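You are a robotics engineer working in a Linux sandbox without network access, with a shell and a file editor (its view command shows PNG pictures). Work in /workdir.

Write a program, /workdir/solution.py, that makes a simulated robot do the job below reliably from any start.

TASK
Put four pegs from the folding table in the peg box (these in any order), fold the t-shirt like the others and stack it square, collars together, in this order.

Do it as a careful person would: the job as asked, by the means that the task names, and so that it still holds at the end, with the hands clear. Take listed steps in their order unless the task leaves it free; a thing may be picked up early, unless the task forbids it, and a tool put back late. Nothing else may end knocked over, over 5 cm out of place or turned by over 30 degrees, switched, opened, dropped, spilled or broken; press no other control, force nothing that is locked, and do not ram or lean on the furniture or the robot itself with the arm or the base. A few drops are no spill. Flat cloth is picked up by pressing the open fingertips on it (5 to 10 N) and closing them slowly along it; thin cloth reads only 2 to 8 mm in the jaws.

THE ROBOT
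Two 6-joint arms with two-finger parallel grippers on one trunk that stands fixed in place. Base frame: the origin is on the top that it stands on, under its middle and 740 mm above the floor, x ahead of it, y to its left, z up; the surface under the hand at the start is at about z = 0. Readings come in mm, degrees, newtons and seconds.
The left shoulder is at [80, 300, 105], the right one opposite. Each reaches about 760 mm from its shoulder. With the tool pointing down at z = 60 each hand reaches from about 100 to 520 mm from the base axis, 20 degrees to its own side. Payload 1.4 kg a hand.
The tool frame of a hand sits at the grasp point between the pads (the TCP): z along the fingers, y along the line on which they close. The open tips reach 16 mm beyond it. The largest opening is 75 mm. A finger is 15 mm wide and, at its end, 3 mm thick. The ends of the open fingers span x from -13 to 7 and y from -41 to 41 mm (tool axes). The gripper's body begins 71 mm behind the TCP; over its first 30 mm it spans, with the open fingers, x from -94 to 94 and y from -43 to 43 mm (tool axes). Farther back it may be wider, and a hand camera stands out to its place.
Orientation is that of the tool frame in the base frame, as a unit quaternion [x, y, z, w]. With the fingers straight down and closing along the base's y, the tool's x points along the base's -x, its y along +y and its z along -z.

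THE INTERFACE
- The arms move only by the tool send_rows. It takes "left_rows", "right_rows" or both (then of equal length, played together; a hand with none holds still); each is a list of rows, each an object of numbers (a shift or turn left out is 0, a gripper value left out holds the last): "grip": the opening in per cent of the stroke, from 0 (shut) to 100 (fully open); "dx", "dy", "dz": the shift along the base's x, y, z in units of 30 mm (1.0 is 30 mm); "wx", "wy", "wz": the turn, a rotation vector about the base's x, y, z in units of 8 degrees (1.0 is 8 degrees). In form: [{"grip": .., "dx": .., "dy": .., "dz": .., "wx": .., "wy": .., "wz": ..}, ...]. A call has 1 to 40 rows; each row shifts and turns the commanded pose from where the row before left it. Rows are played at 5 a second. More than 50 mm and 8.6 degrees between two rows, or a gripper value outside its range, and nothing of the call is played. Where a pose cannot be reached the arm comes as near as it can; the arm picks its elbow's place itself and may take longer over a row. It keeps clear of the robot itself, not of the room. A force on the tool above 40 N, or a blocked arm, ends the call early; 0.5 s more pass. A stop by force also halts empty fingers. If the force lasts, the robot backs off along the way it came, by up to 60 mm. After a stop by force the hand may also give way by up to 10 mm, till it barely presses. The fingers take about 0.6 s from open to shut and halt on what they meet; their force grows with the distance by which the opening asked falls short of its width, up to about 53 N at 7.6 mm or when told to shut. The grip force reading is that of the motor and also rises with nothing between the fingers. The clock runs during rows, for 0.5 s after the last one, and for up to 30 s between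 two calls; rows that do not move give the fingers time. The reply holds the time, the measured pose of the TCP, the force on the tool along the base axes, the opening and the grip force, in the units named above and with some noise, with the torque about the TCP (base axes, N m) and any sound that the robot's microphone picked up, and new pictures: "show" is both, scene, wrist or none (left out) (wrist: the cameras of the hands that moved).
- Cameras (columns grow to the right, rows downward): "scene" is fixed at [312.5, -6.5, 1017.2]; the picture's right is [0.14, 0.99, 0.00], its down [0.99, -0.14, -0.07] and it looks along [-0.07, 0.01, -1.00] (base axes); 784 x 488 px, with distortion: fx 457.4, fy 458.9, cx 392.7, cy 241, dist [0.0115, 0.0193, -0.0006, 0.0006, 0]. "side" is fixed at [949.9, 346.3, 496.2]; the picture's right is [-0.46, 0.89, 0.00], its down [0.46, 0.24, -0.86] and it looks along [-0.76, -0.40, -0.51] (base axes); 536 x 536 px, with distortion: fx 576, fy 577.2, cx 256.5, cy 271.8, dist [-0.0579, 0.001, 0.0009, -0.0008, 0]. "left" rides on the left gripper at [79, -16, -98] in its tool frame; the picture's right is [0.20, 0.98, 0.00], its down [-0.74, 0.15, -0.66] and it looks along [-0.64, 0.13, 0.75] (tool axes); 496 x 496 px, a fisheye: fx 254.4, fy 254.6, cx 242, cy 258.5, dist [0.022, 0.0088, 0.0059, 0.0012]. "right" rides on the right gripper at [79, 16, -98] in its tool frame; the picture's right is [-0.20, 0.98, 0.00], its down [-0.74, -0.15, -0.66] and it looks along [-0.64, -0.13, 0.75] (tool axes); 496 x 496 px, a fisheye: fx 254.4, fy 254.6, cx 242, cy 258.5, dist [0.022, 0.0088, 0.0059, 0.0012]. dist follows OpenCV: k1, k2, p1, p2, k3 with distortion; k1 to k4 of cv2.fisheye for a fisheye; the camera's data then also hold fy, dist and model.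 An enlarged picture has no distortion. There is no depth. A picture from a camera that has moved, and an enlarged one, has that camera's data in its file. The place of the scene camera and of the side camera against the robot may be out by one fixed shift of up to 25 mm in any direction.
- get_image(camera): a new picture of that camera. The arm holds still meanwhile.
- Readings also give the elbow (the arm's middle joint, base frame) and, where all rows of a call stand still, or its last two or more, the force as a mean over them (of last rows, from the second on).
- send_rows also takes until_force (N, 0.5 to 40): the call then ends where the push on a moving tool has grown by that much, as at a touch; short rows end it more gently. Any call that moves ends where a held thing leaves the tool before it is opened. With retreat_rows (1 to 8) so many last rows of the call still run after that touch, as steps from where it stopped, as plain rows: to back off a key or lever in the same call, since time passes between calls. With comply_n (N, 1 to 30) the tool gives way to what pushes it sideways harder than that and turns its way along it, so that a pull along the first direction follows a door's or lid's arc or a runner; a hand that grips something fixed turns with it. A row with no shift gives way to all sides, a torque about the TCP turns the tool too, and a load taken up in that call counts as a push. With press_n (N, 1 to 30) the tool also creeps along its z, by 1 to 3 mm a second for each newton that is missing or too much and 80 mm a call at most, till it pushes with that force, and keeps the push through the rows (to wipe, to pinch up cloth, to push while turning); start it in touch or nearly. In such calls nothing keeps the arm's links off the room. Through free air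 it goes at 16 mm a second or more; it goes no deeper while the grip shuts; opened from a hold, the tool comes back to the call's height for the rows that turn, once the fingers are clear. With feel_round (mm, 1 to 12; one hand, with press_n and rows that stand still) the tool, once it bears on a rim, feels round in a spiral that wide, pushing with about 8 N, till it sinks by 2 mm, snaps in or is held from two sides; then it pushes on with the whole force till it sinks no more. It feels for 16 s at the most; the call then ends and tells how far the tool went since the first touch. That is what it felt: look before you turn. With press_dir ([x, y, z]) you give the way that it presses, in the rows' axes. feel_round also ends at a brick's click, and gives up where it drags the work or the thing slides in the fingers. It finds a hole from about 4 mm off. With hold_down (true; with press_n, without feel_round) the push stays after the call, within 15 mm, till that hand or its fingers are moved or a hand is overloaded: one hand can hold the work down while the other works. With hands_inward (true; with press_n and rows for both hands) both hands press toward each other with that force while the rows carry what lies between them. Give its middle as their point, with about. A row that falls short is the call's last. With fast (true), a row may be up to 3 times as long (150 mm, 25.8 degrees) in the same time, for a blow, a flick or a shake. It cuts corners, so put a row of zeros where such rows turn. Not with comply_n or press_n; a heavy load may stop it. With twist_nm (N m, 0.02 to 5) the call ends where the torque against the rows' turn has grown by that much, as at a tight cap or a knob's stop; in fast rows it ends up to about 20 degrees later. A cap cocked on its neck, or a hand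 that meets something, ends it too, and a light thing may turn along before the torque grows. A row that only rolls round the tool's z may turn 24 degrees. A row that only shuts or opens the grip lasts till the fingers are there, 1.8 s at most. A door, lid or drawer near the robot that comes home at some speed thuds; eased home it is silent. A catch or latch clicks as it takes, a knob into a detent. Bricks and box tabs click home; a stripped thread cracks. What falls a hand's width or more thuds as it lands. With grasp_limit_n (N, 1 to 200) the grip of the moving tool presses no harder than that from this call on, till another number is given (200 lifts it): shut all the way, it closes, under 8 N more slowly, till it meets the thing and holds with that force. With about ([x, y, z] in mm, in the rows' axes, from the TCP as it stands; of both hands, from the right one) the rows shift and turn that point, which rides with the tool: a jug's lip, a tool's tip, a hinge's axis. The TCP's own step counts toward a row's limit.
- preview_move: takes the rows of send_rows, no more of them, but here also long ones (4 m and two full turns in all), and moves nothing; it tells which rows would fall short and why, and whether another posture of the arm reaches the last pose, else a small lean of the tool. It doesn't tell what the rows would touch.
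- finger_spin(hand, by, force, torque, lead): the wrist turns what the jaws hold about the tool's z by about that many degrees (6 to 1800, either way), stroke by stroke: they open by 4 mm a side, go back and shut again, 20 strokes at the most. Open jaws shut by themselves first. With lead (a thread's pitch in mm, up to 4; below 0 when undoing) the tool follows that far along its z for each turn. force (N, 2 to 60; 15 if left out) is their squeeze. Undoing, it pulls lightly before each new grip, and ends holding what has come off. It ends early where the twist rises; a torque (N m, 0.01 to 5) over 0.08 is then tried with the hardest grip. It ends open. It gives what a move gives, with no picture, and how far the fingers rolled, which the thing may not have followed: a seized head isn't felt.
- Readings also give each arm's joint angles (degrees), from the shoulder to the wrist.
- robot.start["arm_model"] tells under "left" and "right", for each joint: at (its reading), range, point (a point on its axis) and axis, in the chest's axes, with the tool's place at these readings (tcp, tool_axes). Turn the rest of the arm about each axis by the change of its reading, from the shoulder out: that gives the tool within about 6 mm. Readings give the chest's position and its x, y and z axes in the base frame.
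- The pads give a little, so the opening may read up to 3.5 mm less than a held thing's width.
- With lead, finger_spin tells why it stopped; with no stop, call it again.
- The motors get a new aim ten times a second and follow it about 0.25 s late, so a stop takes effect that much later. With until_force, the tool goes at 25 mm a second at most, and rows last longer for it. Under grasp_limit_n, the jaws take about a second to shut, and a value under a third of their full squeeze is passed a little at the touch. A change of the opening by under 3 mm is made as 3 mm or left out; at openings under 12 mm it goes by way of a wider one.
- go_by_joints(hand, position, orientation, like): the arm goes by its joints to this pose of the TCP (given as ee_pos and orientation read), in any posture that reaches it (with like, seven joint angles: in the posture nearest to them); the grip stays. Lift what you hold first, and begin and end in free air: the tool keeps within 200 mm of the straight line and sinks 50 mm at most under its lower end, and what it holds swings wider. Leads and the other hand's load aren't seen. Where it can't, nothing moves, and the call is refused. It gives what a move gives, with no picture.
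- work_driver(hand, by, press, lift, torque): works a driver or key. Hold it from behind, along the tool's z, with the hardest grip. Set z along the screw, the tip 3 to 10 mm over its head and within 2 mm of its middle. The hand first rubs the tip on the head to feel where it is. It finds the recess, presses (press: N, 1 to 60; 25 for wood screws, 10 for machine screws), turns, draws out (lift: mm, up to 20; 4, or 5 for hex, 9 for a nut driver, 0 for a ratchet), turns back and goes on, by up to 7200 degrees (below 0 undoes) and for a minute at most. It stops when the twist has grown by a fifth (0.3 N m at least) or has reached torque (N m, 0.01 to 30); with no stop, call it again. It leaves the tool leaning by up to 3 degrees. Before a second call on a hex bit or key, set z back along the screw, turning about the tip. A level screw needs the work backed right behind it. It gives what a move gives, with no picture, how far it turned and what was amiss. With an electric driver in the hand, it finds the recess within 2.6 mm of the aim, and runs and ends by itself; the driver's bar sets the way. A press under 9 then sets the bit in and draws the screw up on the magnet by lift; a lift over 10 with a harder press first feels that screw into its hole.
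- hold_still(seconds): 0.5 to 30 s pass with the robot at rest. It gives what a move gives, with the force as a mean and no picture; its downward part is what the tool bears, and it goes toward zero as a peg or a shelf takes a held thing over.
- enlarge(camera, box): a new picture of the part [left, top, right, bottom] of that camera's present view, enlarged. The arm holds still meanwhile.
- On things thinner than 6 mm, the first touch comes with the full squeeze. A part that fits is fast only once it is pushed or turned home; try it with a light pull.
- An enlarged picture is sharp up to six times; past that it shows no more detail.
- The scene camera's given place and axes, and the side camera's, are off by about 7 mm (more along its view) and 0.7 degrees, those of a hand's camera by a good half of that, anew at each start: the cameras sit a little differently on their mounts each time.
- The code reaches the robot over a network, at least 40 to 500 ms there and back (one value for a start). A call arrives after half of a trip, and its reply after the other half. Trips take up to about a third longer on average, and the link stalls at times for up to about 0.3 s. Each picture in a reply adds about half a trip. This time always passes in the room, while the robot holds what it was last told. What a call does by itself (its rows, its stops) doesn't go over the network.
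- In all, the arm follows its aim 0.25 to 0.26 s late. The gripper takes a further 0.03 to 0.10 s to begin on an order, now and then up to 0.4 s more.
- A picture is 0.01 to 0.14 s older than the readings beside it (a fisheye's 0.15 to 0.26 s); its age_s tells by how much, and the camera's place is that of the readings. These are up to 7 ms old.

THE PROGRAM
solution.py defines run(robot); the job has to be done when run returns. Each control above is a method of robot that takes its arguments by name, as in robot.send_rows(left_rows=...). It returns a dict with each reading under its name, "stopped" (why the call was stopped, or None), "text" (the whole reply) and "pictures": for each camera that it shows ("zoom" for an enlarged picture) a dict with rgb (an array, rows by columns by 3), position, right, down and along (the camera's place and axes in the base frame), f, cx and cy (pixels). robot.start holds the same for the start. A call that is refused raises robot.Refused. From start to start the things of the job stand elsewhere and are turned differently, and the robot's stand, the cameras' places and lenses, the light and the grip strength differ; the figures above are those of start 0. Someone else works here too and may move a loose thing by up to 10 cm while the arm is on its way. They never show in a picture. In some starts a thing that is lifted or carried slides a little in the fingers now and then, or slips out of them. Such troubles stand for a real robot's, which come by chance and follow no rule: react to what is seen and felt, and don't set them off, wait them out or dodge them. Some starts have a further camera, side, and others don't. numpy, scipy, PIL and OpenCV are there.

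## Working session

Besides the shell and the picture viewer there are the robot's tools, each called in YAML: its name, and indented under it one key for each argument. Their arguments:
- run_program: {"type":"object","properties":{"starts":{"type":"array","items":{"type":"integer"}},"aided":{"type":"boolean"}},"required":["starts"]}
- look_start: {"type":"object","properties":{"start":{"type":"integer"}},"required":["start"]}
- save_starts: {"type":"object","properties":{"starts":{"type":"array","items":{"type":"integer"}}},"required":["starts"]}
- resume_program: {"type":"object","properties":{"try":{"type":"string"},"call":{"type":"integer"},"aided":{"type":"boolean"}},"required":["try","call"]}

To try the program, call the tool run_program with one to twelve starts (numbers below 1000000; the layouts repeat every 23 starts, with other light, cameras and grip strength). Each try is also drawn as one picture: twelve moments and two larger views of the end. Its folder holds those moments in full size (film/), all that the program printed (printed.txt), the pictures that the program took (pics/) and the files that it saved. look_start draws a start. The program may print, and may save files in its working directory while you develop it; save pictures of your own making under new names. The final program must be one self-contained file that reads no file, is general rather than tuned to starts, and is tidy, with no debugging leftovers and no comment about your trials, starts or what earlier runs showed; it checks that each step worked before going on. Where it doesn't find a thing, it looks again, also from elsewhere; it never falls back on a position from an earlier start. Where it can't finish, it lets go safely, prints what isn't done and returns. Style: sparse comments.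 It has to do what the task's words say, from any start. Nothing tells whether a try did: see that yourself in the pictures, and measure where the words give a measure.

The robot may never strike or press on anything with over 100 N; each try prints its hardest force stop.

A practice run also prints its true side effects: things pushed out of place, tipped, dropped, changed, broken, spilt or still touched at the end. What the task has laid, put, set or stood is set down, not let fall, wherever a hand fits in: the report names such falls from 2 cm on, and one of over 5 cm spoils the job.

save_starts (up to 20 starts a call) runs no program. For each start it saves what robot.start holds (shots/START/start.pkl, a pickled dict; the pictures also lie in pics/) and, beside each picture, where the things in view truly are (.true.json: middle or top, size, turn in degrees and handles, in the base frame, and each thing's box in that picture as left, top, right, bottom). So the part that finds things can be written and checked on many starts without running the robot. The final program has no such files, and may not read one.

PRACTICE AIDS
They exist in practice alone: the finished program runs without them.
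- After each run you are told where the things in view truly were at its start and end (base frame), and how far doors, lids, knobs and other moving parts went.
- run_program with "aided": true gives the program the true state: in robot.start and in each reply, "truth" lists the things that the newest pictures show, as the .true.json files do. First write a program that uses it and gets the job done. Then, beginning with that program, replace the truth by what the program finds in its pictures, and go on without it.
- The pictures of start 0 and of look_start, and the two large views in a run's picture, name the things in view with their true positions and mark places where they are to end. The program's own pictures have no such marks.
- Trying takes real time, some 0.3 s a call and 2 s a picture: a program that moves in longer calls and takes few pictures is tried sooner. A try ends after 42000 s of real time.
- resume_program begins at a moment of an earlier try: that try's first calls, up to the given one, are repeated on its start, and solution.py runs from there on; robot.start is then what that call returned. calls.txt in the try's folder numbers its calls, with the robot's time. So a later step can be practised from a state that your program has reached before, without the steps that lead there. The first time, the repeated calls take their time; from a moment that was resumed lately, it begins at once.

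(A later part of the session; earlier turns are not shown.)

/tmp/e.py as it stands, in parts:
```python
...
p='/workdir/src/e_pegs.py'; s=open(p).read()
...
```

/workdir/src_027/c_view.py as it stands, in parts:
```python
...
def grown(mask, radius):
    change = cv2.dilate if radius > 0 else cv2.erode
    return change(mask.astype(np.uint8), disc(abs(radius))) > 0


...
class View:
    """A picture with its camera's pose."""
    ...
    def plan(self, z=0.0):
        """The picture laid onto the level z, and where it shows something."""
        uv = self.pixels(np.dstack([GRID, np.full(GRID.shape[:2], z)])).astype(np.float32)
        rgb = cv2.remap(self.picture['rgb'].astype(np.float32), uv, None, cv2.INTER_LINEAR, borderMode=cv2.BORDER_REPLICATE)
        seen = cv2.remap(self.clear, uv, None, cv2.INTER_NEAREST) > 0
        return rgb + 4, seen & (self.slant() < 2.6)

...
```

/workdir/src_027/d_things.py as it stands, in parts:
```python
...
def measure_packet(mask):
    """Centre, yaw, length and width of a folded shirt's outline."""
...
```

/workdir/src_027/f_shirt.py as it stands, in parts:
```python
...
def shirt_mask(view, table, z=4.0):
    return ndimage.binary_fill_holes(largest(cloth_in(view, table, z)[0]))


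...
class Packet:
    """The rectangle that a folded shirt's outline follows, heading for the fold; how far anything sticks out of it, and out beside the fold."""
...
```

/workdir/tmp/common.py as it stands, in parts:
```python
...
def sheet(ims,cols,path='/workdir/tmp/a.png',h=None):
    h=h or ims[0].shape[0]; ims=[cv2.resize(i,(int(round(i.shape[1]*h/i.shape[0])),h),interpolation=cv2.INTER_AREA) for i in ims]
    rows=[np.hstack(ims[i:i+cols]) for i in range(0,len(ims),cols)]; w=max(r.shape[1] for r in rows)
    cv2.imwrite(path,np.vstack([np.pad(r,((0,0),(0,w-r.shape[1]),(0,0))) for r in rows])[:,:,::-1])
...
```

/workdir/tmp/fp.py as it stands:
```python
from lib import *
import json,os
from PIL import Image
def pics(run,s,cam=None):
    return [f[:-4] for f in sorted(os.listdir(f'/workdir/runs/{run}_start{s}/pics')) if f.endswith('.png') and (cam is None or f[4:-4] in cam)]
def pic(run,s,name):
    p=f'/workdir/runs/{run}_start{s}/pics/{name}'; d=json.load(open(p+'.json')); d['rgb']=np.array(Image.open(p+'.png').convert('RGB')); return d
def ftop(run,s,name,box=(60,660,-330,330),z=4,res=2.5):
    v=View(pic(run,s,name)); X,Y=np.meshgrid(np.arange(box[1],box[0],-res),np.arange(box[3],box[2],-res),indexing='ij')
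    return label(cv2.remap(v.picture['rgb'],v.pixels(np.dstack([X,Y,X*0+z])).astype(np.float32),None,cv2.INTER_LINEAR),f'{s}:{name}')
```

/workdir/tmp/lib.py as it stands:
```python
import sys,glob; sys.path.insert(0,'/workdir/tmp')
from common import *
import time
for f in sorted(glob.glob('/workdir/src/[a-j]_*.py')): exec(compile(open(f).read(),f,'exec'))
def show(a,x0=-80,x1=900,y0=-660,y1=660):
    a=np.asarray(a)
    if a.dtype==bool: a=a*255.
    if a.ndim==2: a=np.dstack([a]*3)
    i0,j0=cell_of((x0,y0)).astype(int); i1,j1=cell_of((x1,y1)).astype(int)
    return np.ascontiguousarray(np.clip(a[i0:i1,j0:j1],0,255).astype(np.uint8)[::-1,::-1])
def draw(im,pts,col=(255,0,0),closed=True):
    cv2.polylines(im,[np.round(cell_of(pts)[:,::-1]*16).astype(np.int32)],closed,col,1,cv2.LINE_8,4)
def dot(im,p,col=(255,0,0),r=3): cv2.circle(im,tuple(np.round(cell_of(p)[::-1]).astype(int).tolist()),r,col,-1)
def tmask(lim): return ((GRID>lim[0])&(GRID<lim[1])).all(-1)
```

View /workdir/tmp/a.png

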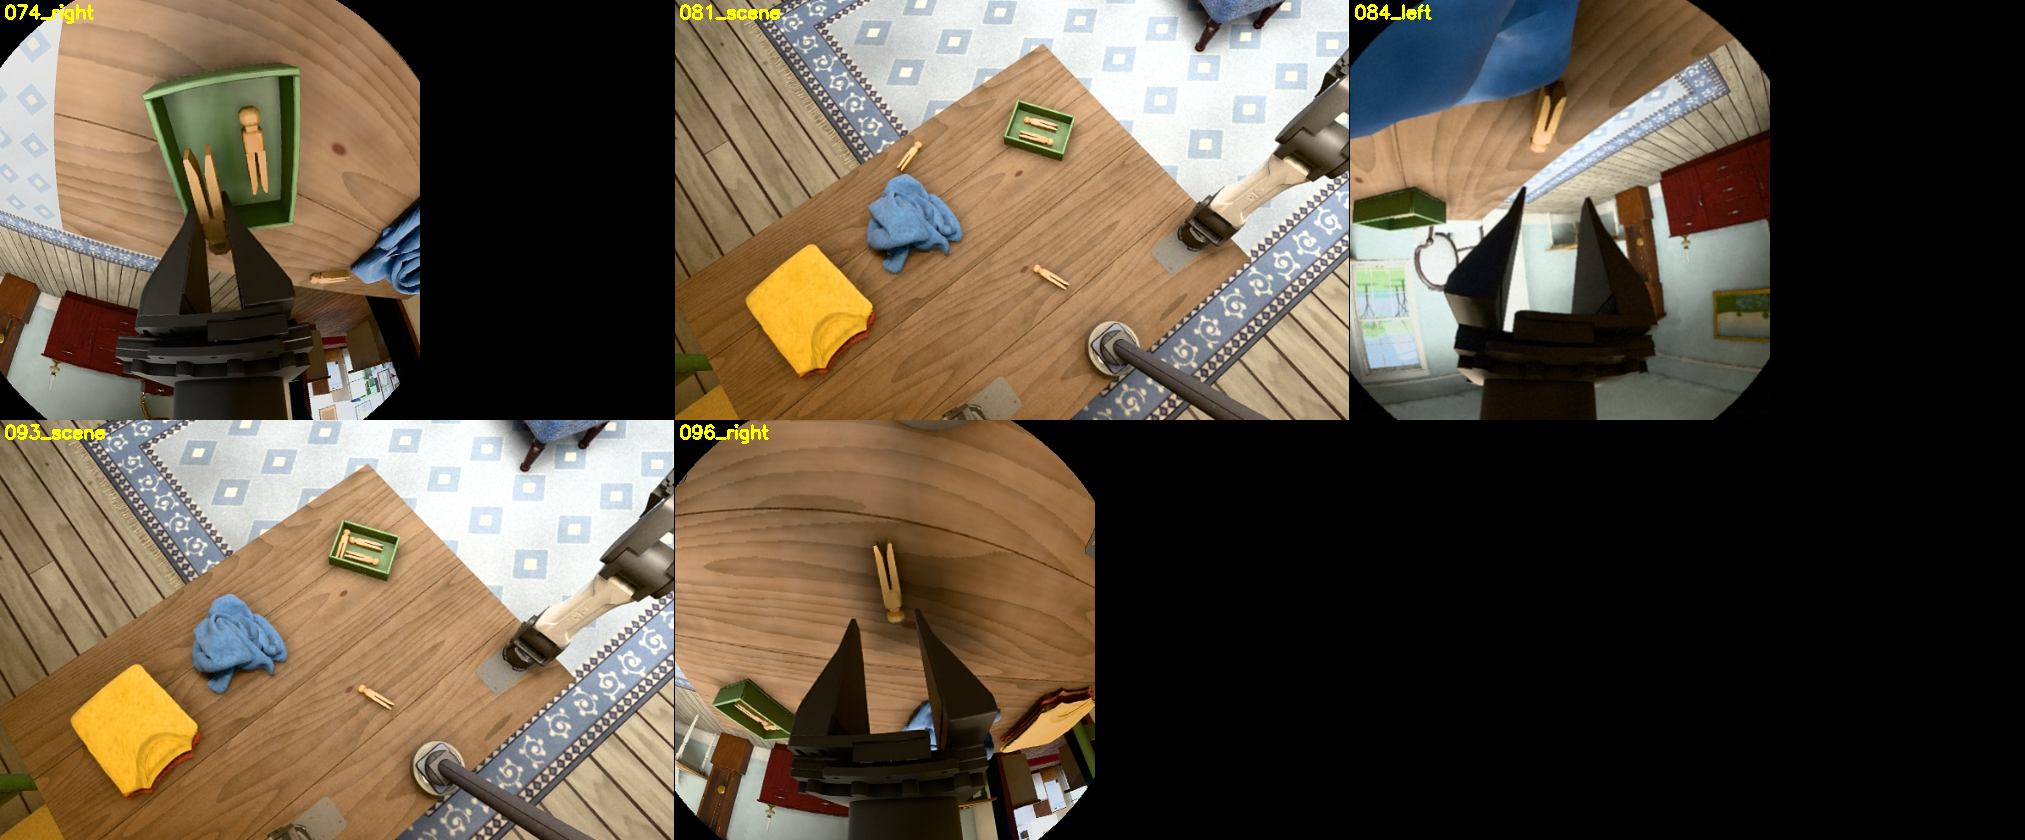

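```bash
cd /workdir; grep -n "def route" -A26 src/a_kin.py; grep -n "^BOX\|^PILE_TOP" src/*.py; grep -n "def shell" -A14 src/a_kin.py; cat > tmp/v28b.py <<'E'
from fp import *
import lib
lib.note=lambda *a:print('   ',[np.round(x,1) if isinstance(x,(np.ndarray,float)) else (np.round(x.origin),round(x.head,1)) if isinstance(x,Frame) else x for x in a])
ims=[]
for s,lo,hi in ((215,335,400),(209,250,330)):
    names=[n for n in pics('027',s) if lo<=int(n[:3])<=hi]
    print(s,names)
    for n in names[:8]:
        ims.append(ftop('027',s,n,(250,750,-250,250),48,1.1))
sheet(ims,4)
E
python3 tmp/v28b.py; cat runs/027_start215/printed.txt runs/027_start209/printed.txt
```

```text
247:    def route(self, start, end, height, drawn_in=False):
248-        """Up, round the arm's own base and over to above the end; always drawn in where it passes the chair."""
249-        start, end = raised(start, max(start[2], height)), raised(end, max(end[2], height))
250-        for shares, widest in ((np.linspace(0, 1, 5), 9999), ((0, 0, 0.5, 1, 1), 270))[drawn_in:]:
251-            path = [start + t * (end - start) for t in shares]
252-            for w, t in zip(path[1:4], shares[1:]):
253-                span = min(self.span(start) + t * (self.span(end) - self.span(start)), widest)
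254-                w[:2] = self.base + span * way(self.radial(start) + t * (self.radial(end) - self.radial(start)))
255-            gaps = self.off_fence(np.array(path))
256-            if gaps.min() > 260 or self.chair_room(self.sweep(path[1:4])) > min(30, self.chair_room(self.sweep(path)[[0, -1]])):
257-                break
258-        return path
259-
260-
261-def ball_gaps(one, other):
262-    return np.linalg.norm(one[..., None, :] - other[..., None, :, :], axis=-1) - Arm.RADII - Arm.RADII[:, None]
263-
264-
265-def gaps_between(one, other):
266-    """The distance between both arms at each moment for which their spheres are given."""
267-    return ball_gaps(one, other).min((-1, -2))
268-
269-
270-def crowding(one, other):
271-    return np.exp(-ball_gaps(one, other) / 25).sum()
src/d_things.py:4:BOX = (140.0, 100.0, 40.0)
src/d_things.py:5:PILE_TOP = 42.0
185:    def shell(self, w):
186-        """Points on the gripper's body and camera."""
187-        return w[:3] + self.SHELL * (1, self.side, 1) @ attitude(w).T
188-
189-    def sweep(self, path):
190-        """The arm's spheres at the waypoints of a path and between them."""
191-        path = np.atleast_2d(path)
192-        halves = np.repeat(path, 2, 0)
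193-        return np.array([self.spheres(self.within(w)) for w in (halves[1:] + halves[:-1]) / 2])
194-
195-    def off_fence(self, points):
196-        """The distance from the corner, beyond the table's left end, in which the chair stands."""
197-        return np.linalg.norm(np.maximum(self.fence - points[..., :2], 0), axis=-1)
198-
199-    def chair_room(self, spheres):
215 ['340_scene', '342_right', '344_zoom', '353_zoom', '354_scene', '356_left', '358_scene', '360_right', '362_zoom', '363_scene', '365_left', '367_left', '376_zoom', '377_scene', '379_right', '386_scene', '388_left', '391_right', '399_scene']
209 ['254_scene', '256_left', '263_scene', '264_zoom', '273_zoom', '274_scene', '275_scene', '282_scene', '289_scene', '291_left', '298_scene', '300_left', '307_scene', '309_left', '317_scene', '319_left', '321_zoom', '322_scene', '324_left', '326_scene', '328_left']
Done.
Not done: t-shirt (the t-shirt does not lie square on the pile)
```

View /workdir/tmp/a.png

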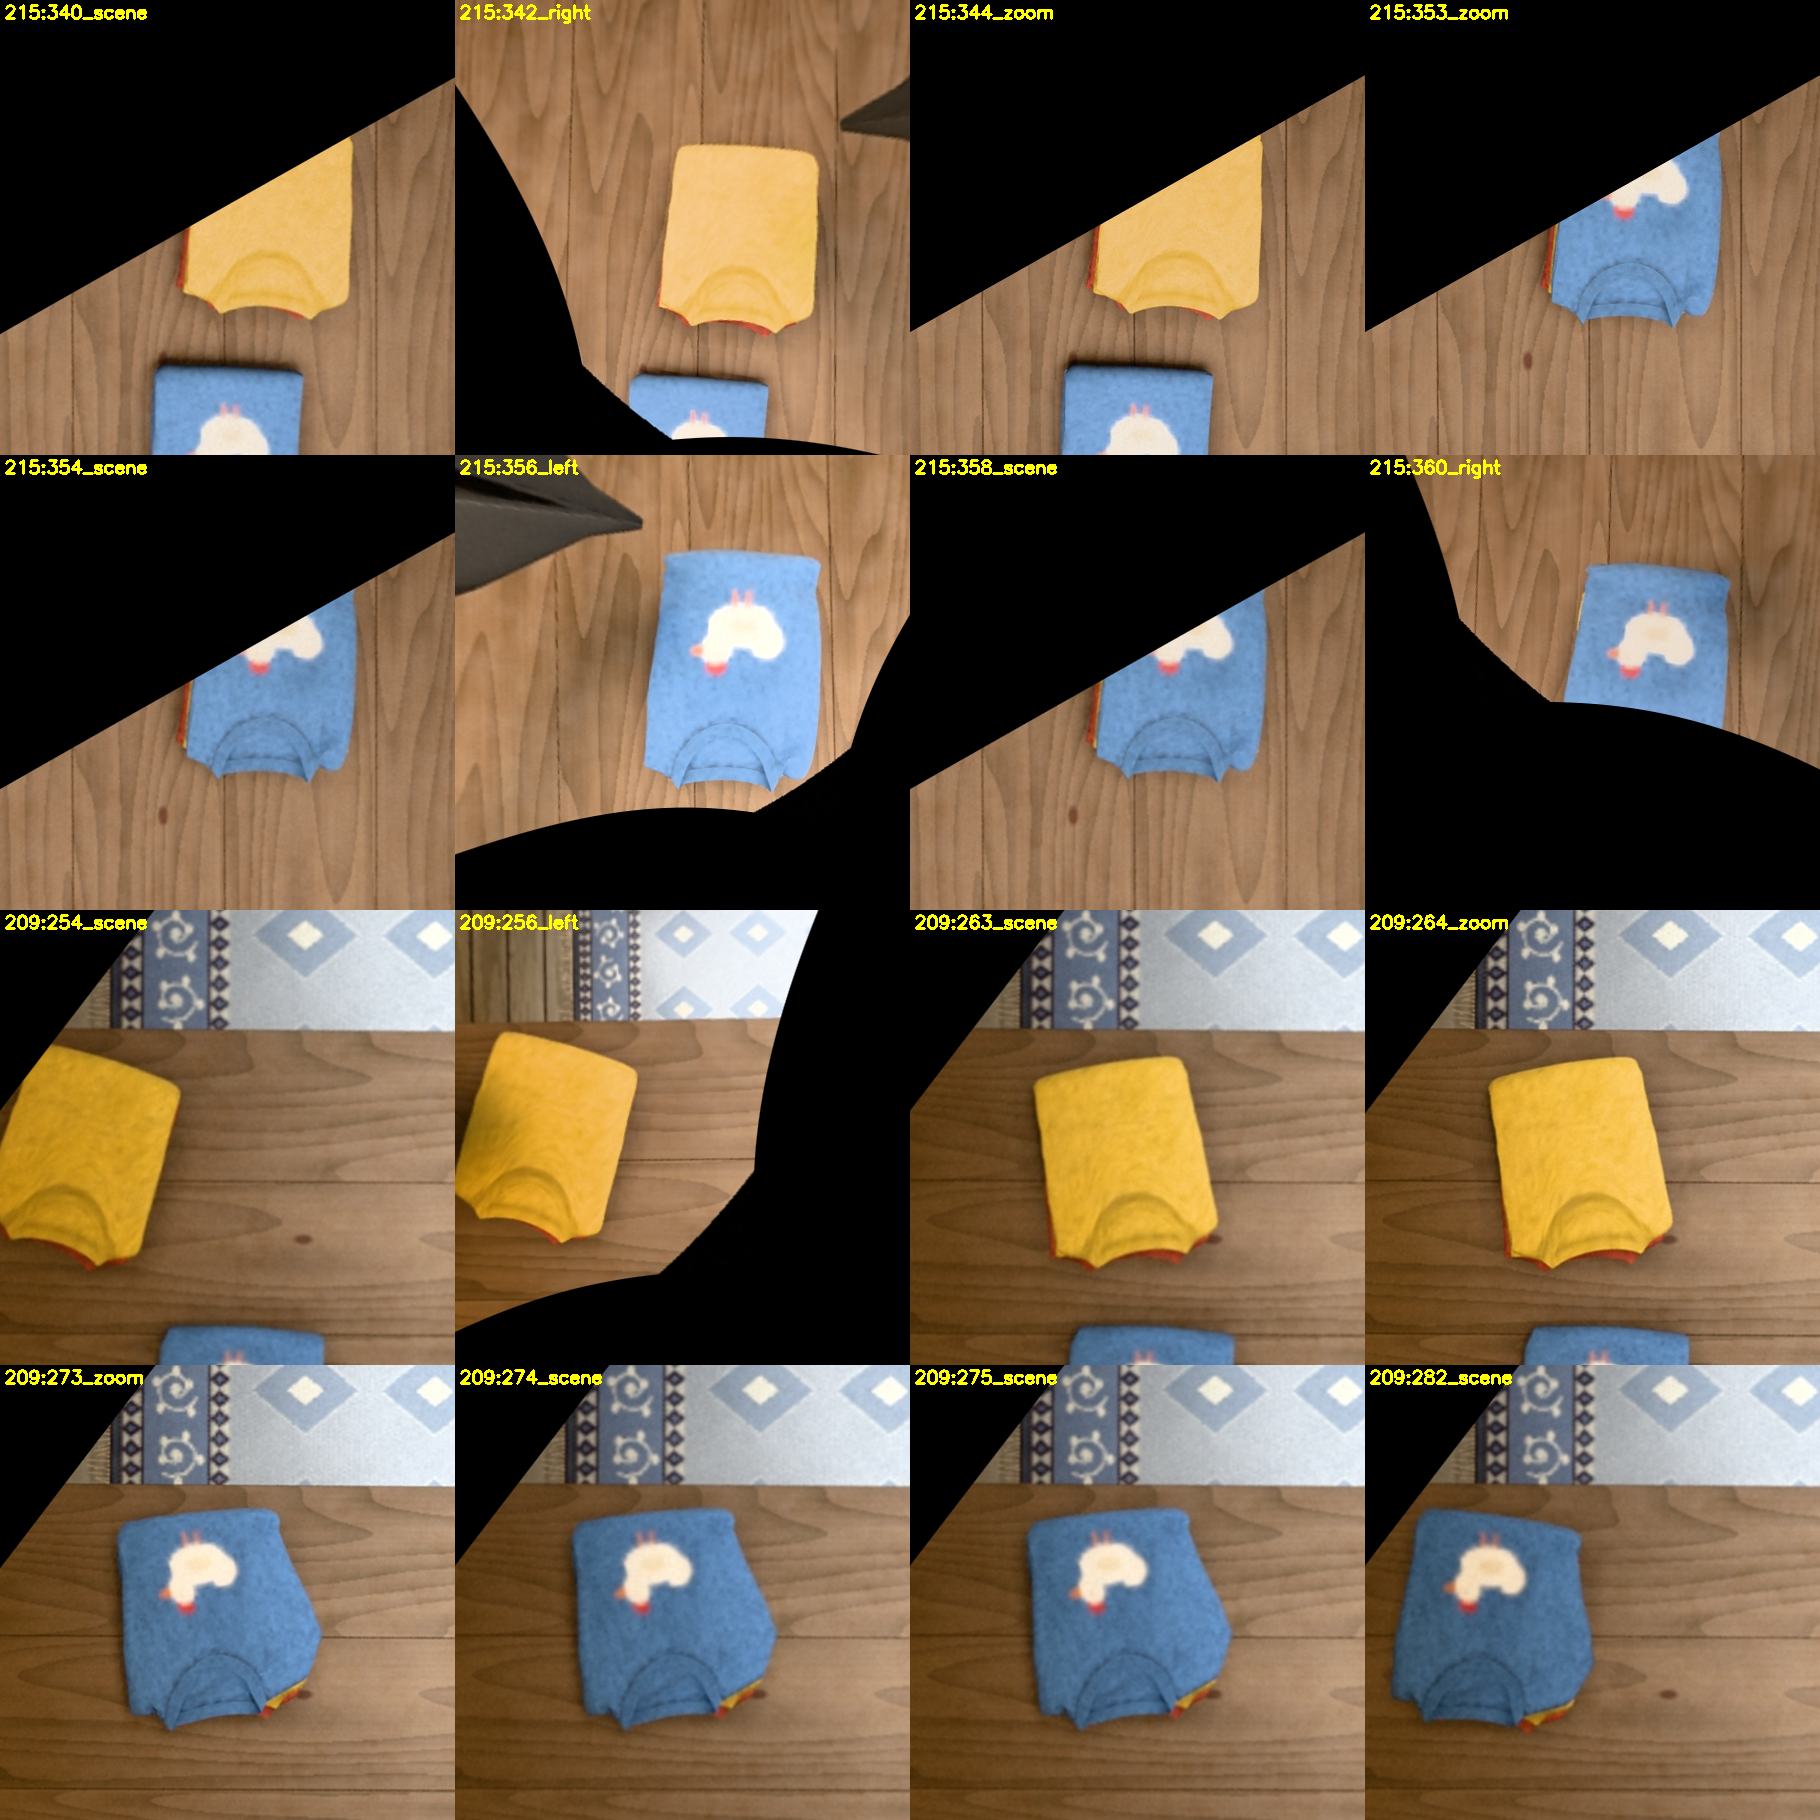

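```bash
cd /workdir; cat tmp/v27d.py | head -30; for s in 205 206 207 210 211 212 213 214 217 220 225; do echo "== $s"; grep -a -A0 -B3 "on pile" runs/026_start$s/printed.txt | grep -a "packet\|on pile" | cut -c1-170; done; cat > tmp/v28c.py <<'E'
from fp import *
import lib
lib.note=lambda *a:None
table=tmask(np.array([[-60,-600],[700,700.]]))
for s in (208,209,215,216,218,219,222,223,226,227,244):
    print('==',s)
    for n in pics('027',s,('zoom',))[-4:]:
        v=View(pic('027',s,n)); m=shirt_mask(v,table,48.0)
        if m.sum()<3000: continue
        cut=(grown(m,6)&~grown(v.plan(48)[1],-4)).sum()
        try:
            c,yaw,_,_=measure_packet(m); p=Packet(m,0 if c[0]>400 and abs(c[1])<200 else yaw)
            print(n,'cut',cut,np.round(p.frame.origin),round(p.frame.head),np.round(p.size),round(p.bulge,1),round(p.flare,1),round(p.fill,3))
        except Exception as e: print(n,e)
E
python3 tmp/v28c.py
```

```text
from fp import *
import lib
lib.note=lambda *a:None
C={209:(494,452),215:(691,-77),216:(410,416),218:(675,-75),219:(470,418),222:(428,453),223:(447,424),226:(712,-150),227:(378,382),244:(405,456)}
ims=[]
for s,c in C.items():
    box=(c[0]-165,c[0]+165,c[1]-165,c[1]+165); good=[]
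    reg=filled(rectangle(np.array(c,float),0,240,220))
    for n in pics('027',s)[-14:]:
        v=View(pic('027',s,n)); rgb,seen=v.plan(52); blue=(rgb[...,2]>1.1*rgb[...,0])&seen
        if seen[reg].mean()>0.93 and blue[reg].mean()>0.5: good.append((v.slant()[reg].mean(),n))
    ns=[n for _,n in good[-4:]]; best=min(good[-4:])[1]
    for n in (best,ns[-1] if ns[-1]!=best or len(ns)<2 else ns[-2]): ims.append(ftop('027',s,n,box,52,1.1))
sheet(ims,6)
== 205
== 206
== 207
== 210
== 211
== 212
== 213
== 214
== 217
== 220
== 225
== 208
194_zoom cut 62 [363. -61.] 103 [456. 390.] 60.7 87.0 0.747
222_zoom cut 0 [343. -73.] 168 [423. 251.] 69.7 65.0 0.919
237_zoom cut 0 [346. -40.] 172 [423. 176.] 7.6 8.1 0.967
247_zoom cut 0 [210. -33.] 174 [197. 190.] 27.1 15.1 0.961
== 209
223_zoom cut 0 [186. -13.] 182 [217. 183.] 7.8 12.7 0.941
264_zoom cut 0 [186. -13.] 182 [217. 184.] 7.8 14.6 0.941
273_zoom cut 0 [476.  14.] 9 [227. 209.] 7.4 25.7 0.894
== 215
603_zoom cut 0 [244.   2.] 180 [207. 159.] 14.2 8.5 0.966
666_zoom cut 0 [244.   2.] 180 [208. 159.] 13.3 8.4 0.962
675_zoom cut 314 [463. -34.] -39 [234. 156.] 21.1 79.7 0.708
== 216
246_zoom cut 0 [200.   9.] 4 [214. 173.] 3.0 3.6 0.946
272_zoom cut 0 [200.   9.] 4 [214. 173.] 2.9 3.6 0.946
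281_zoom cut 0 [454.  38.] 0 [219. 190.] 6.6 8.9 0.954
313_zoom cut 468 [398. 413.] -1 [222. 157.] 20.8 38.3 0.872
== 218
313_zoom cut 0 [204.  16.] 180 [214. 182.] 9.0 11.4 0.957
371_zoom cut 0 [204.  16.] 180 [214. 182.] 9.0 11.4 0.957
379_zoom cut 0 [507. -29.] 5 [221. 190.] 4.0 11.7 0.923
419_zoom cut 43 [666. -73.] -11 [198. 216.] 6.5 13.8 0.904
== 219
357_zoom cut 362 [200.   1.] 177 [195. 168.] 2.3 7.0 0.961
389_zoom cut 362 [200.   0.] 177 [195. 168.] 2.4 7.0 0.963
399_zoom cut 414 [499.   1.] 2 [213. 183.] 6.7 17.4 0.925
440_zoom cut 489 [471. 376.] -1 [205.  70.] 14.2 0.1 0.932
== 222
217_zoom cut 0 [185.  23.] 176 [213. 167.] 9.7 9.6 0.958
245_zoom cut 0 [185.  23.] 176 [213. 167.] 9.8 9.5 0.957
254_zoom cut 0 [464.  18.] 1 [224. 176.] 1.7 5.3 0.953
== 223
237_zoom cut 0 [206.  -2.] 177 [219. 187.] 4.7 11.0 0.945
267_zoom cut 0 [206.  -2.] 177 [219. 187.] 4.7 11.1 0.944
276_zoom cut 0 [501. -55.] -6 [237. 208.] 4.9 18.5 0.912
322_zoom cut 0 [440. 436.] 2 [232. 198.] 8.3 13.3 0.93
== 226
266_zoom cut 0 [201. -18.] 174 [206. 171.] 8.4 3.2 0.969
310_zoom cut 0 [201. -18.] 174 [206. 171.] 8.4 3.3 0.969
319_zoom cut 0 [469. -55.] -9 [224. 187.] 6.8 13.2 0.926
343_zoom cut 162 [ 678. -147.] -6 [149. 200.] 20.3 90.0 0.735
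== 227
222_zoom cut 0 [225.  28.] -1 [194. 166.] 1.8 1.0 0.965
261_zoom cut 0 [225.  28.] -1 [194. 166.] 1.7 1.0 0.965
270_zoom cut 0 [492.  62.] 10 [296. 164.] 31.6 68.4 0.793
294_zoom cut 0 [380. 422.] 166 [223. 186.] 6.8 0.2 0.962
== 244
236_zoom cut 0 [232.  -7.] 172 [209. 178.] 11.7 11.7 0.971
271_zoom cut 0 [232.  -7.] 172 [209. 178.] 11.5 11.8 0.968
280_zoom cut 0 [487. -22.] 0 [212. 182.] 4.9 10.9 0.959
313_zoom cut 147 [402. 454.] 10 [212. 182.] 5.7 9.2 0.96
```

```bash
cd /workdir; ls runs/026_start210 | head -20; cat src/devlog.py | head -60; cat tmp/state.py | head -40
```

```text
calls.txt
film
film.png
log.pkl
log.txt
pics
printed.txt
solution.py


import pickle, time
_LOG = []
_F = []
def _fmt(x):
    if isinstance(x, np.ndarray): return np.round(x, 1).tolist()
    if isinstance(x, (float, np.floating)): return round(float(x), 2)
    if isinstance(x, (list, tuple)): return [_fmt(y) for y in x]
    if isinstance(x, Frame): return _fmt([x.origin, x.head])
    if isinstance(x, dict): return {k: _fmt(y) for k, y in x.items()}
    return x
def note(*a):
    if not _F: _F.append(open('log.txt', 'w'))
    print(*(['mask'] if a[0] == 'mask' else [_fmt(x) for x in a]), file=_F[0], flush=True)
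    if not str(a[0]).startswith('  #'): _LOG.append(('note', tuple(repr(x) if isinstance(x, (Exception, Frame)) else x for x in a), {}))
_call = Rig.call
_N = [0]
def _logged(self, name, **kw):
    t = time.time()
    r = _call(self, name, **kw)
    _N[0] += 1
    notes = [l[:170] for l in r['text'].split('\n') if not l.startswith(('left_', 'right_', 'chest', 'time', 'left joints', 'right joints', 'taken', 'stops so far'))]
    hands = [h for h in HANDS if h + '_rows' in kw and h + '_ee_pos' in r]
    st = ' '.join(f"{h[0]}{np.round(self.pos(h)).astype(int).tolist()} w{r[h+'_width']} F{np.round(r[h+'_ft_force']).astype(int).tolist()}" for h in hands)
    n = len(kw[hands[0] + '_rows']) if hands else kw.get('camera', '')
    note(f"  #{_N[0]} t={r.get('time')} +{time.time()-t:.0f}s {name} {n} {st}", *notes)
    for x in r.get('truth') or []:
        if x['name'] == 'blue t-shirt' and name != 'preview_move' and r.get('pictures'): note('  # shirt', np.array(x['own_corners']).astype(int).tolist(), x['neck'], x['lies_open'])
    _LOG.append((name, kw, dict(r, call=_N[0], errors={h: self.arms[h].errors.copy() for h in HANDS}, scene_error=self.scene_error.copy(), aim={h: self.aim[h].copy() for h in HANDS},
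                 reading={h: self.reading(h) for h in HANDS}, widths={h: self.width(h) for h in HANDS})))
    return r
Rig.call = _logged
def dump(robot):
    for e in _LOG:
        if e[0] in('get_image','enlarge'):
            e[2]['pictures']={k:dict(p,rgb=cv2.imencode('.jpg',np.ascontiguousarray(p['rgb']),[cv2.IMWRITE_JPEG_QUALITY,95,cv2.IMWRITE_JPEG_SAMPLING_FACTOR,cv2.IMWRITE_JPEG_SAMPLING_FACTOR_444])[1].tobytes()) for k,p in e[2]['pictures'].items()}
    L=[(e[0],{},e[2]) if e[0]=='preview_move' else e for e in _LOG]
    with open('log.pkl', 'wb') as f: pickle.dump((robot.start, L), f)

def truth_now():
    T={}
    for e in _LOG[::-1]:
        if e[0] in('get_image','enlarge'):
            for t in e[2].get('truth') or []: T.setdefault(t['name'],t)
            break
    return T
def record(c,tag,p=None,radius=150):
    if p is not None: c.rig.peek(np.array(p,float),radius)
    note('TRUTH',tag,_N[0],[(n[:10],t['centre'],t.get('yaw')) for n,t in truth_now().items() if 'shirt' in n])
def snap(c):
    if 'side' in c.rig.robot.start['pictures']: c.rig.call('get_image',camera='side')
def checkpoint(c,tag):
    B=c.bench; rig=c.rig
    _LOG.append(('state',dict(tag=tag,call=_N[0],errors={h:rig.arms[h].errors for h in HANDS},scene_error=rig.scene_error,homes=rig.homes,limits=B.limits,pile=B.pile,box=B.box,box_home=B.box_home,
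        home=(c.pile.home.origin,c.pile.home.head),rest=(c.pile.rest.origin,c.pile.rest.head),frame=(c.frame.origin,c.frame.head),stage=c.stage,held=c.held,aim=dict(rig.aim),sent=dict(rig.sent)),{}))
    note('CHECKPOINT',tag,_N[0],round(time.time()-_T0[0]))
_T0=[time.time()]
def _wrap(cls,name,after=None,before=None):
    f=getattr(cls,name)
from cp import *
import lib
class _Robot:
    class Refused(Exception): pass
def states(run,s,tag): return [e[1] for e in rl(run,s)[1] if e[0]=='state' and e[1]['tag']==tag]
def masks(run,s):
    out=[];c=0
    for e in rl(run,s)[1]:
        if e[0]=='note' and e[1][0]=='mask': out.append((c,np.unpackbits(e[1][1])[:GRID[...,0].size].reshape(GRID.shape[:2]).astype(bool)))
        elif e[0]not in('note','state'): c=e[2]['call']
    return out
def restore(run,s,st):
    lib.note=lambda *a:None
    r=_Robot(); r.start=rl(run,s)[0]; rig=Rig(r); rig.scene_error=st['scene_error']
    for h in HANDS: rig.arms[h].errors=st['errors'][h]
    rig.aim=dict(st['aim']); rig.sent=dict(st['sent']); rig.can_follow=lambda p:True
    b=Bench(rig); b.limits=st['limits']; b.table=tmask(b.limits); b.pile=st['pile']; b.box=st['box']; b.box_home=st['box_home']
    c=Stacker.__new__(Stacker); c.bench,c.rig=b,rig; c.frame=c.laid=Frame(*st['frame']); c.stage,c.held=st['stage'],st['held']; c.misses=0; c.print_area=0
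    c.size=np.array(b.pile[2:])+(3,2); c.patience=2; c.pile=Pile(b); c.pile.home=Frame(*st['home']); c.pile.rest=Frame(*st['rest'])
    return c
```

```bash
cd /workdir; for r in runs/025_* runs/026_*; do echo "== $r"; grep -a -B4 "^on pile" $r/log.txt | grep -a "^packet\|^on pile" | cut -c1-150; done
```

```text
== runs/025_start185
packet [[479.1, -28.2], -4.15] [225.8, 210.6] 2.72 9.71 0.92 [-1.3, -2.9, 4.0]
on pile [[483.5, -26.8], -5.48] [-4.2, -1.8] 1.33 2.36 16.57
packet [[357.1, 373.0], -16.04] [226.2, 210.4] 4.41 9.6 0.91 [-1.7, -3.6, 5.1]
on pile [[360.6, 371.8], -16.62] [-3.7, 0.1] 0.57 2.22 13.36
== runs/025_start186
packet [[524.9, -1.4], 6.34] [222.9, 177.0] 5.92 16.11 0.93 [-1.0, -4.6, 5.6]
on pile [[531.4, 0.9], 2.74] [-6.6, -2.0] 3.6 -5.08 12.93
on pile [[528.9, 473.5], -6.97] [-4.5, 3.9] 6.12 -4.33 19.44
== runs/025_start188
== runs/025_start192
== runs/025_start193
packet [[476.9, 8.5], 17.8] [212.0, 193.4] 4.12 14.24 0.94 [1.2, -5.7, 5.3]
on pile [[483.9, 13.9], 12.26] [-8.0, -3.8] 5.54 -5.7 22.72
on pile [[394.8, 439.8], 20.1] [-11.8, -1.8] 8.64 -5.6 30.98
== runs/025_start195
== runs/025_start196
packet [[522.7, -14.5], 8.15] [233.5, 173.9] 2.92 8.71 0.95 [-1.9, -2.2, 4.1]
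on pile [[523.8, -12.5], 6.68] [-1.3, -1.8] 1.47 -7.14 11.29
packet [[474.0, 414.8], 1.97] [237.0, 175.4] 2.4 5.3 0.96 [0.7, -1.1, 0.5]
on pile [[474.2, 414.8], -0.43] [-0.2, 0.0] 2.4 -4.07 13.19
== runs/025_start199
on pile [[528.6, 12.9], 4.69] [-11.2, 2.1] -0.4 -4.51 13.61
on pile [[433.0, 433.2], 14.8] [-11.4, 4.2] 0.52 -6.12 15.95
== runs/025_start200
packet [[520.3, 3.0], 4.61] [228.8, 189.2] 5.9 22.47 0.9 [1.8, -20.2, 13.6]
on pile [[520.7, 5.2], 4.43] [-0.6, -2.2] 0.19 -2.25 5.03
packet [[436.5, 444.0], 17.6] [235.3, 191.0] 8.52 18.76 0.91 [-1.6, -5.3, 7.2]
on pile [[436.2, 443.9], 16.8] [0.3, -0.0] 0.8 -2.93 8.84
== runs/025_start201
packet [[500.9, -9.6], 13.21] [237.5, 193.7] 7.56 18.52 0.9 [-1.0, -6.2, 6.8]
on pile [[500.5, -7.5], 12.38] [-0.1, -2.2] 0.83 -2.18 9.32
on pile [[452.2, 405.9], 14.23] [3.0, -5.4] -0.71 -2.51 13.97
== runs/025_start203
on pile [[492.1, -4.4], 4.74] [-1.8, -0.2] 2.06 -4.65 7.95
on pile [[703.1, -139.5], -70.06] [0.8, -16.9] 1.03 40.11 38.79
== runs/025_start204
packet [[459.6, 20.9], -4.65] [230.5, 169.2] 2.28 4.87 0.95 [-1.3, -0.7, 1.7]
on pile [[463.3, 19.2], -4.11] [-3.8, 1.4] -0.54 -4.66 9.55
on pile [[372.6, 362.8], 1.33] [-5.0, 3.3] -1.37 -5.5 12.36
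== runs/026_start205
packet [[503.0, -23.5], -8.86] [244.2, 198.0] 2.21 4.06 0.93 [-0.9, -0.4, 0.9]
on pile [[501.7, -19.8], -7.16] [1.7, -3.5] -1.7 -0.61 15.75
on pile [[472.4, 285.1], 21.42] [2.9, -5.6] -2.67 0.96 19.35
== runs/026_start206
packet [[518.9, 16.0], 0.18] [227.9, 170.3] 5.03 2.29 0.95 [-0.1, -0.1, 0.1]
on pile [[517.0, 18.0], 0.0] [1.9, -2.0] 0.18 -7.35 8.37
packet [[698.4, -79.1], -57.97] [228.2, 171.1] 3.77 5.78 0.95 [1.4, -1.0, -0.4]
on pile [[700.2, -77.1], -58.56] [0.8, -2.6] 0.59 -6.57 8.65
== runs/026_start207
packet [[490.0, 6.5], -5.63] [238.3, 187.7] 3.45 6.31 0.93 [-0.9, -0.4, 0.9]
on pile [[495.9, 3.9], -2.72] [-6.0, 2.3] -2.91 -4.96 19.61
== runs/026_start210
packet [[513.8, -15.9], 0.64] [213.8, 189.9] 5.62 18.35 0.91 [-0.7, -7.7, 9.1]
on pile [[512.9, -16.6], 2.91] [0.9, 0.7] -2.27 -2.86 7.98
on pile [[373.2, 305.2], -13.48] [-0.7, 1.3] -10.11 -1.88 21.28
== runs/026_start211
packet [[484.8, -28.1], -1.11] [236.5, 187.1] 5.97 8.4 0.94 [-2.5, -1.8, 4.2]
on pile [[486.7, -24.9], -1.1] [-1.8, -3.2] -0.01 -5.68 10.43
packet [[673.3, -133.0], -113.42] [233.3, 191.7] 5.6 7.75 0.95 [0.2, -1.5, 1.3]
on pile [[670.7, -133.0], -114.06] [-1.1, 2.4] 0.64 -7.15 9.22
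== runs/026_start212
packet [[513.4, 56.7], 7.81] [212.2, 187.1] 7.42 14.73 0.92 [0.2, -4.8, 9.9]
on pile [[505.7, 65.0], 3.89] [7.1, -8.8] 3.93 -4.25 18.29
packet [[443.1, 406.0], 23.17] [212.4, 188.1] 6.14 12.53 0.94 [0.3, -5.5, 5.7]
on pile [[433.1, 410.4], 18.31] [8.1, -7.3] 4.86 -5.58 19.49
== runs/026_start213
on pile [[470.0, -75.7], -8.97] [-3.1, -1.7] -1.72 -5.96 14.4
on pile [[397.3, 228.7], 5.36] [1.0, 2.2] 4.9 -1.89 19.18
== runs/026_start214
packet [[500.8, -35.9], -1.7] [221.1, 182.5] 5.25 12.37 0.93 [0.5, -19.1, 17.9]
on pile [[491.9, -36.3], 0.5] [8.9, 0.4] -2.2 -4.59 14.1
on pile [[420.5, 465.0], 10.85] [11.3, 3.0] -2.0 -5.82 17.01
== runs/026_start217
on pile [[473.0, -19.2], -0.24] [5.7, -3.9] -0.46 -5.84 10.45
on pile [[701.7, -99.2], -107.65] [5.8, 3.1] -1.54 -5.14 13.94
== runs/026_start220
packet [[492.9, -19.0], -4.9] [211.9, 189.7] 6.63 5.41 0.94 [-2.1, -0.4, 2.3]
on pile [[489.5, -15.7], -2.97] [3.6, -3.1] -1.93 -6.03 12.17
packet [[378.8, 271.2], -3.49] [211.1, 193.7] 7.38 4.82 0.94 [-3.1, 0.6, 2.3]
on pile [[376.4, 273.0], -0.86] [2.4, -1.7] -2.63 -5.5 12.76
== runs/026_start221
packet [[471.1, 55.5], 21.26] [218.7, 199.9] 10.88 27.77 0.9 [-0.9, -1.4, 2.2]
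on pile [[467.0, 56.5], 17.57] [3.6, -2.1] 3.69 -2.06 16.75
on pile [[373.7, 444.8], 7.82] [2.8, 2.0] 7.66 -1.22 25.89
== runs/026_start225
packet [[450.9, 31.7], 9.87] [225.7, 181.5] 5.55 10.79 0.93 [-1.1, -2.4, 3.4]
on pile [[453.4, 32.4], 9.35] [-2.6, -0.3] 0.52 -5.04 5.85
```

```bash
cd /workdir; cat > tmp/v28d.py <<'E'
from fp import *
ims=[]
for s,ns in ((209,('201_zoom','213_zoom','223_zoom','264_zoom')),(223,('237_zoom','267_zoom','276_zoom','322_zoom'))):
    av=pics('027',s,('zoom',)); print(s,av)
    ns=av[-7:-1] if s==209 else av[-7:-1]
    for n in ns: ims.append(ftop('027',s,n,(70,670,-230,230),8,1.45))
sheet(ims,6)
E
python3 tmp/v28d.py
```

```text
209 ['140_zoom', '153_zoom', '165_zoom', '177_zoom', '194_zoom', '211_zoom', '223_zoom', '264_zoom', '273_zoom', '321_zoom']
223 ['144_zoom', '155_zoom', '167_zoom', '179_zoom', '192_zoom', '209_zoom', '226_zoom', '237_zoom', '267_zoom', '276_zoom', '322_zoom']
```

View /workdir/tmp/a.png

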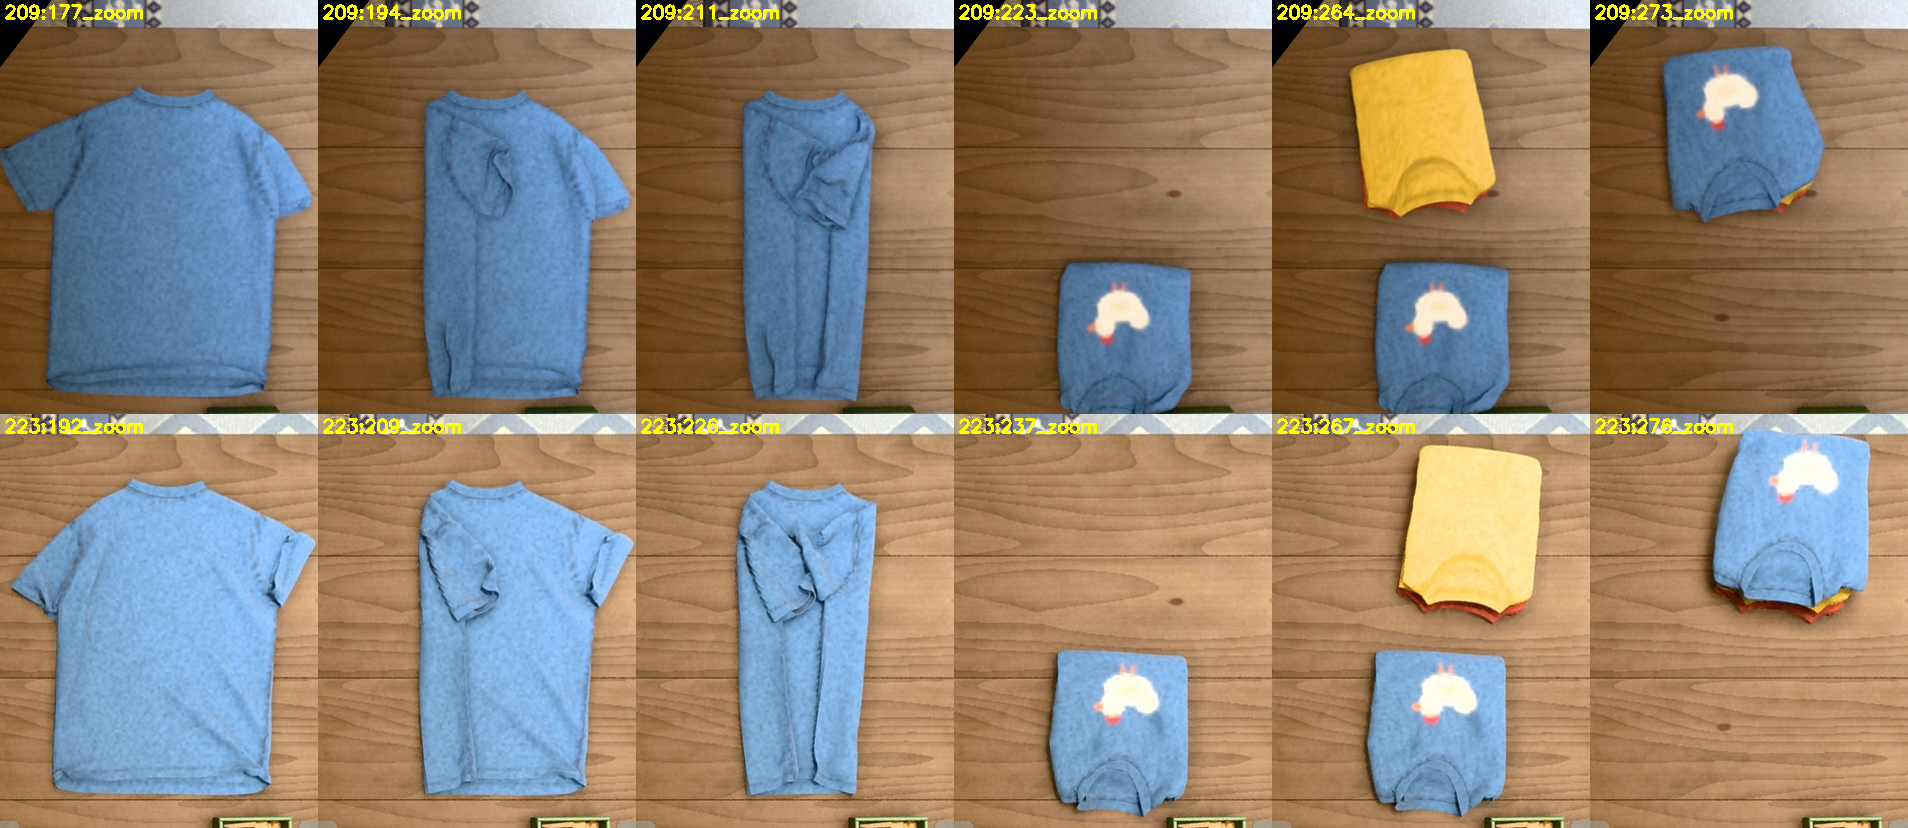

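```bash
cd /workdir; for b in 015 016 017 018 019 021 022 024 025 026 027; do n=$(ls -d runs/${b}_* | wc -l); t0=$(stat -c %Y src_$b); t1=$(stat -c %Y runs/${b}_*/calls.txt | sort -n | tail -1); tot=$(for d in runs/${b}_*; do tail -1 $d/calls.txt | awk '{print $2}'; done | awk '{s+=$1; if($1>m)m=$1} END{print s, m}'); echo "$b n=$n hours=$(python3 -c "print(round(($t1-$t0)/3600,2))") sim total,max=$tot"; done; for d in runs/027_*; do echo $d $(tail -1 $d/calls.txt); done; grep -n "SHELL =" -A4 src/a_kin.py
```

```text
015 n=10 hours=-499587.2 sim total,max=2762 307.9
016 n=12 hours=-499587.24 sim total,max=4937.2 575.8
017 n=12 hours=-499587.4 sim total,max=5965.4 670.9
018 n=12 hours=-499588.07 sim total,max=6173.6 791.8
019 n=12 hours=-499590.85 sim total,max=9847.7 1130.2
021 n=12 hours=-499594.15 sim total,max=8920.4 925.7
022 n=12 hours=-499597.36 sim total,max=9837.7 1435.3
024 n=12 hours=-499600.92 sim total,max=9533.8 985.5
025 n=12 hours=-499604.16 sim total,max=8316.5 1046.0
026 n=12 hours=-499607.83 sim total,max=8871.7 965.5
027 n=12 hours=-499612.22 sim total,max=10225.5 1861.9
runs/027_start208 409 857.9 s send_rows
runs/027_start209 300 746.0 s send_rows
runs/027_start215 728 1861.9 s send_rows
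runs/027_start216 295 677.8 s send_rows
runs/027_start218 397 950.0 s send_rows
runs/027_start219 415 875.8 s send_rows
runs/027_start222 272 622.2 s send_rows
runs/027_start223 298 681.2 s send_rows
runs/027_start224 425 1014.1 s send_rows
runs/027_start226 321 738.5 s send_rows
runs/027_start227 272 575.7 s send_rows
runs/027_start244 293 624.4 s send_rows
111:    SHELL = np.vstack([FINGERS, list(itertools.product((-94, -67, -40, -12, 15), (-43, 0, 43), (-71, -101))),
112-                       (79, -16, -98) + 17 * np.vstack([np.eye(3), -np.eye(3)])])
113-    RADII = np.array([42] * 4 + [47] * 4 + [40] * 7 + [44] * 2 + [35] + [20] * 6 + [16, 14, 10, 19, 10], float)
114-
115-    def __init__(self, hand):
```

```bash
cd /workdir; for d in runs/0*; do b=${d#runs/}; echo "${b%%_*} $(stat -c %Y $d/calls.txt) $(tail -1 $d/calls.txt | awk '{print $2}')"; done | awk '{n[$1]++; t[$1]=($2>t[$1]?$2:t[$1]); s[$1]+=$3; if($3>m[$1])m[$1]=$3} END{for(k in n) print k,n[k],t[k],s[k],m[k]}' | sort | awk '{print $1,"n="$2,"dt_h=",(p?($3-p)/3600:0),"sum",$4,"max",$5; p=$3}'; for b in src_0*; do echo $b $(stat -c %y $b); done
```

```text
003 n=1 dt_h= 0 sum 19.2 max 
004 n=8 dt_h= 0.192694 sum 98.9 max 
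005 n=12 dt_h= 0.322417 sum 172.1 max 
006 n=8 dt_h= -0.459778 sum 83.7 max 
007 n=12 dt_h= 0.705333 sum 347.5 max 
008 n=12 dt_h= 0.240694 sum 523.1 max 
009 n=12 dt_h= 0.843639 sum 710.8 max 
010 n=12 dt_h= -0.211167 sum 754.4 max 
011 n=12 dt_h= -0.671 sum 337.0 max 
012 n=12 dt_h= -0.0605 sum 318.3 max 
013 n=10 dt_h= -0.166389 sum 289.7 max 
014 n=10 dt_h= -0.0333889 sum 289.1 max 
015 n=10 dt_h= 0.0593333 sum 307.9 max 
016 n=12 dt_h= 0.604222 sum 575.8 max 
017 n=12 dt_h= 0.285611 sum 670.9 max 
018 n=12 dt_h= 0.0578333 sum 791.8 max 
019 n=12 dt_h= 1.02058 sum 1130.2 max 
020 n=1 dt_h= -2.73192 sum 12.8 max 
021 n=12 dt_h= 2.47433 sum 925.7 max 
022 n=12 dt_h= 0.254806 sum 1435.3 max 
023 n=3 dt_h= -2.6805 sum 65.0 max 
024 n=12 dt_h= 2.59608 sum 985.5 max 
025 n=12 dt_h= -0.338139 sum 1046.0 max 
026 n=12 dt_h= 0.154222 sum 965.5 max 
027 n=12 dt_h= 0.376056 sum 1861.9 max 
src_009 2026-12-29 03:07:00.646519368 +0000
src_010 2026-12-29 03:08:46.158523004 +0000
src_011 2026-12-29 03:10:01.534525602 +0000
src_015 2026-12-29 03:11:48.294529281 +0000
src_016 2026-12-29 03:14:42.094535271 +0000
src_017 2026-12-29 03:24:04.889402425 +0000
src_018 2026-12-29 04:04:21.884439164 +0000
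src_019 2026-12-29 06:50:51.045866677 +0000
src_021 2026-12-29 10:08:44.687427548 +0000
src_022 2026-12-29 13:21:38.901188256 +0000
src_024 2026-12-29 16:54:59.929972706 +0000
src_025 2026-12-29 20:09:29.342464671 +0000
src_026 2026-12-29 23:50:01.546445698 +0000
src_027 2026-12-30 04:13:00.364505772 +0000
```

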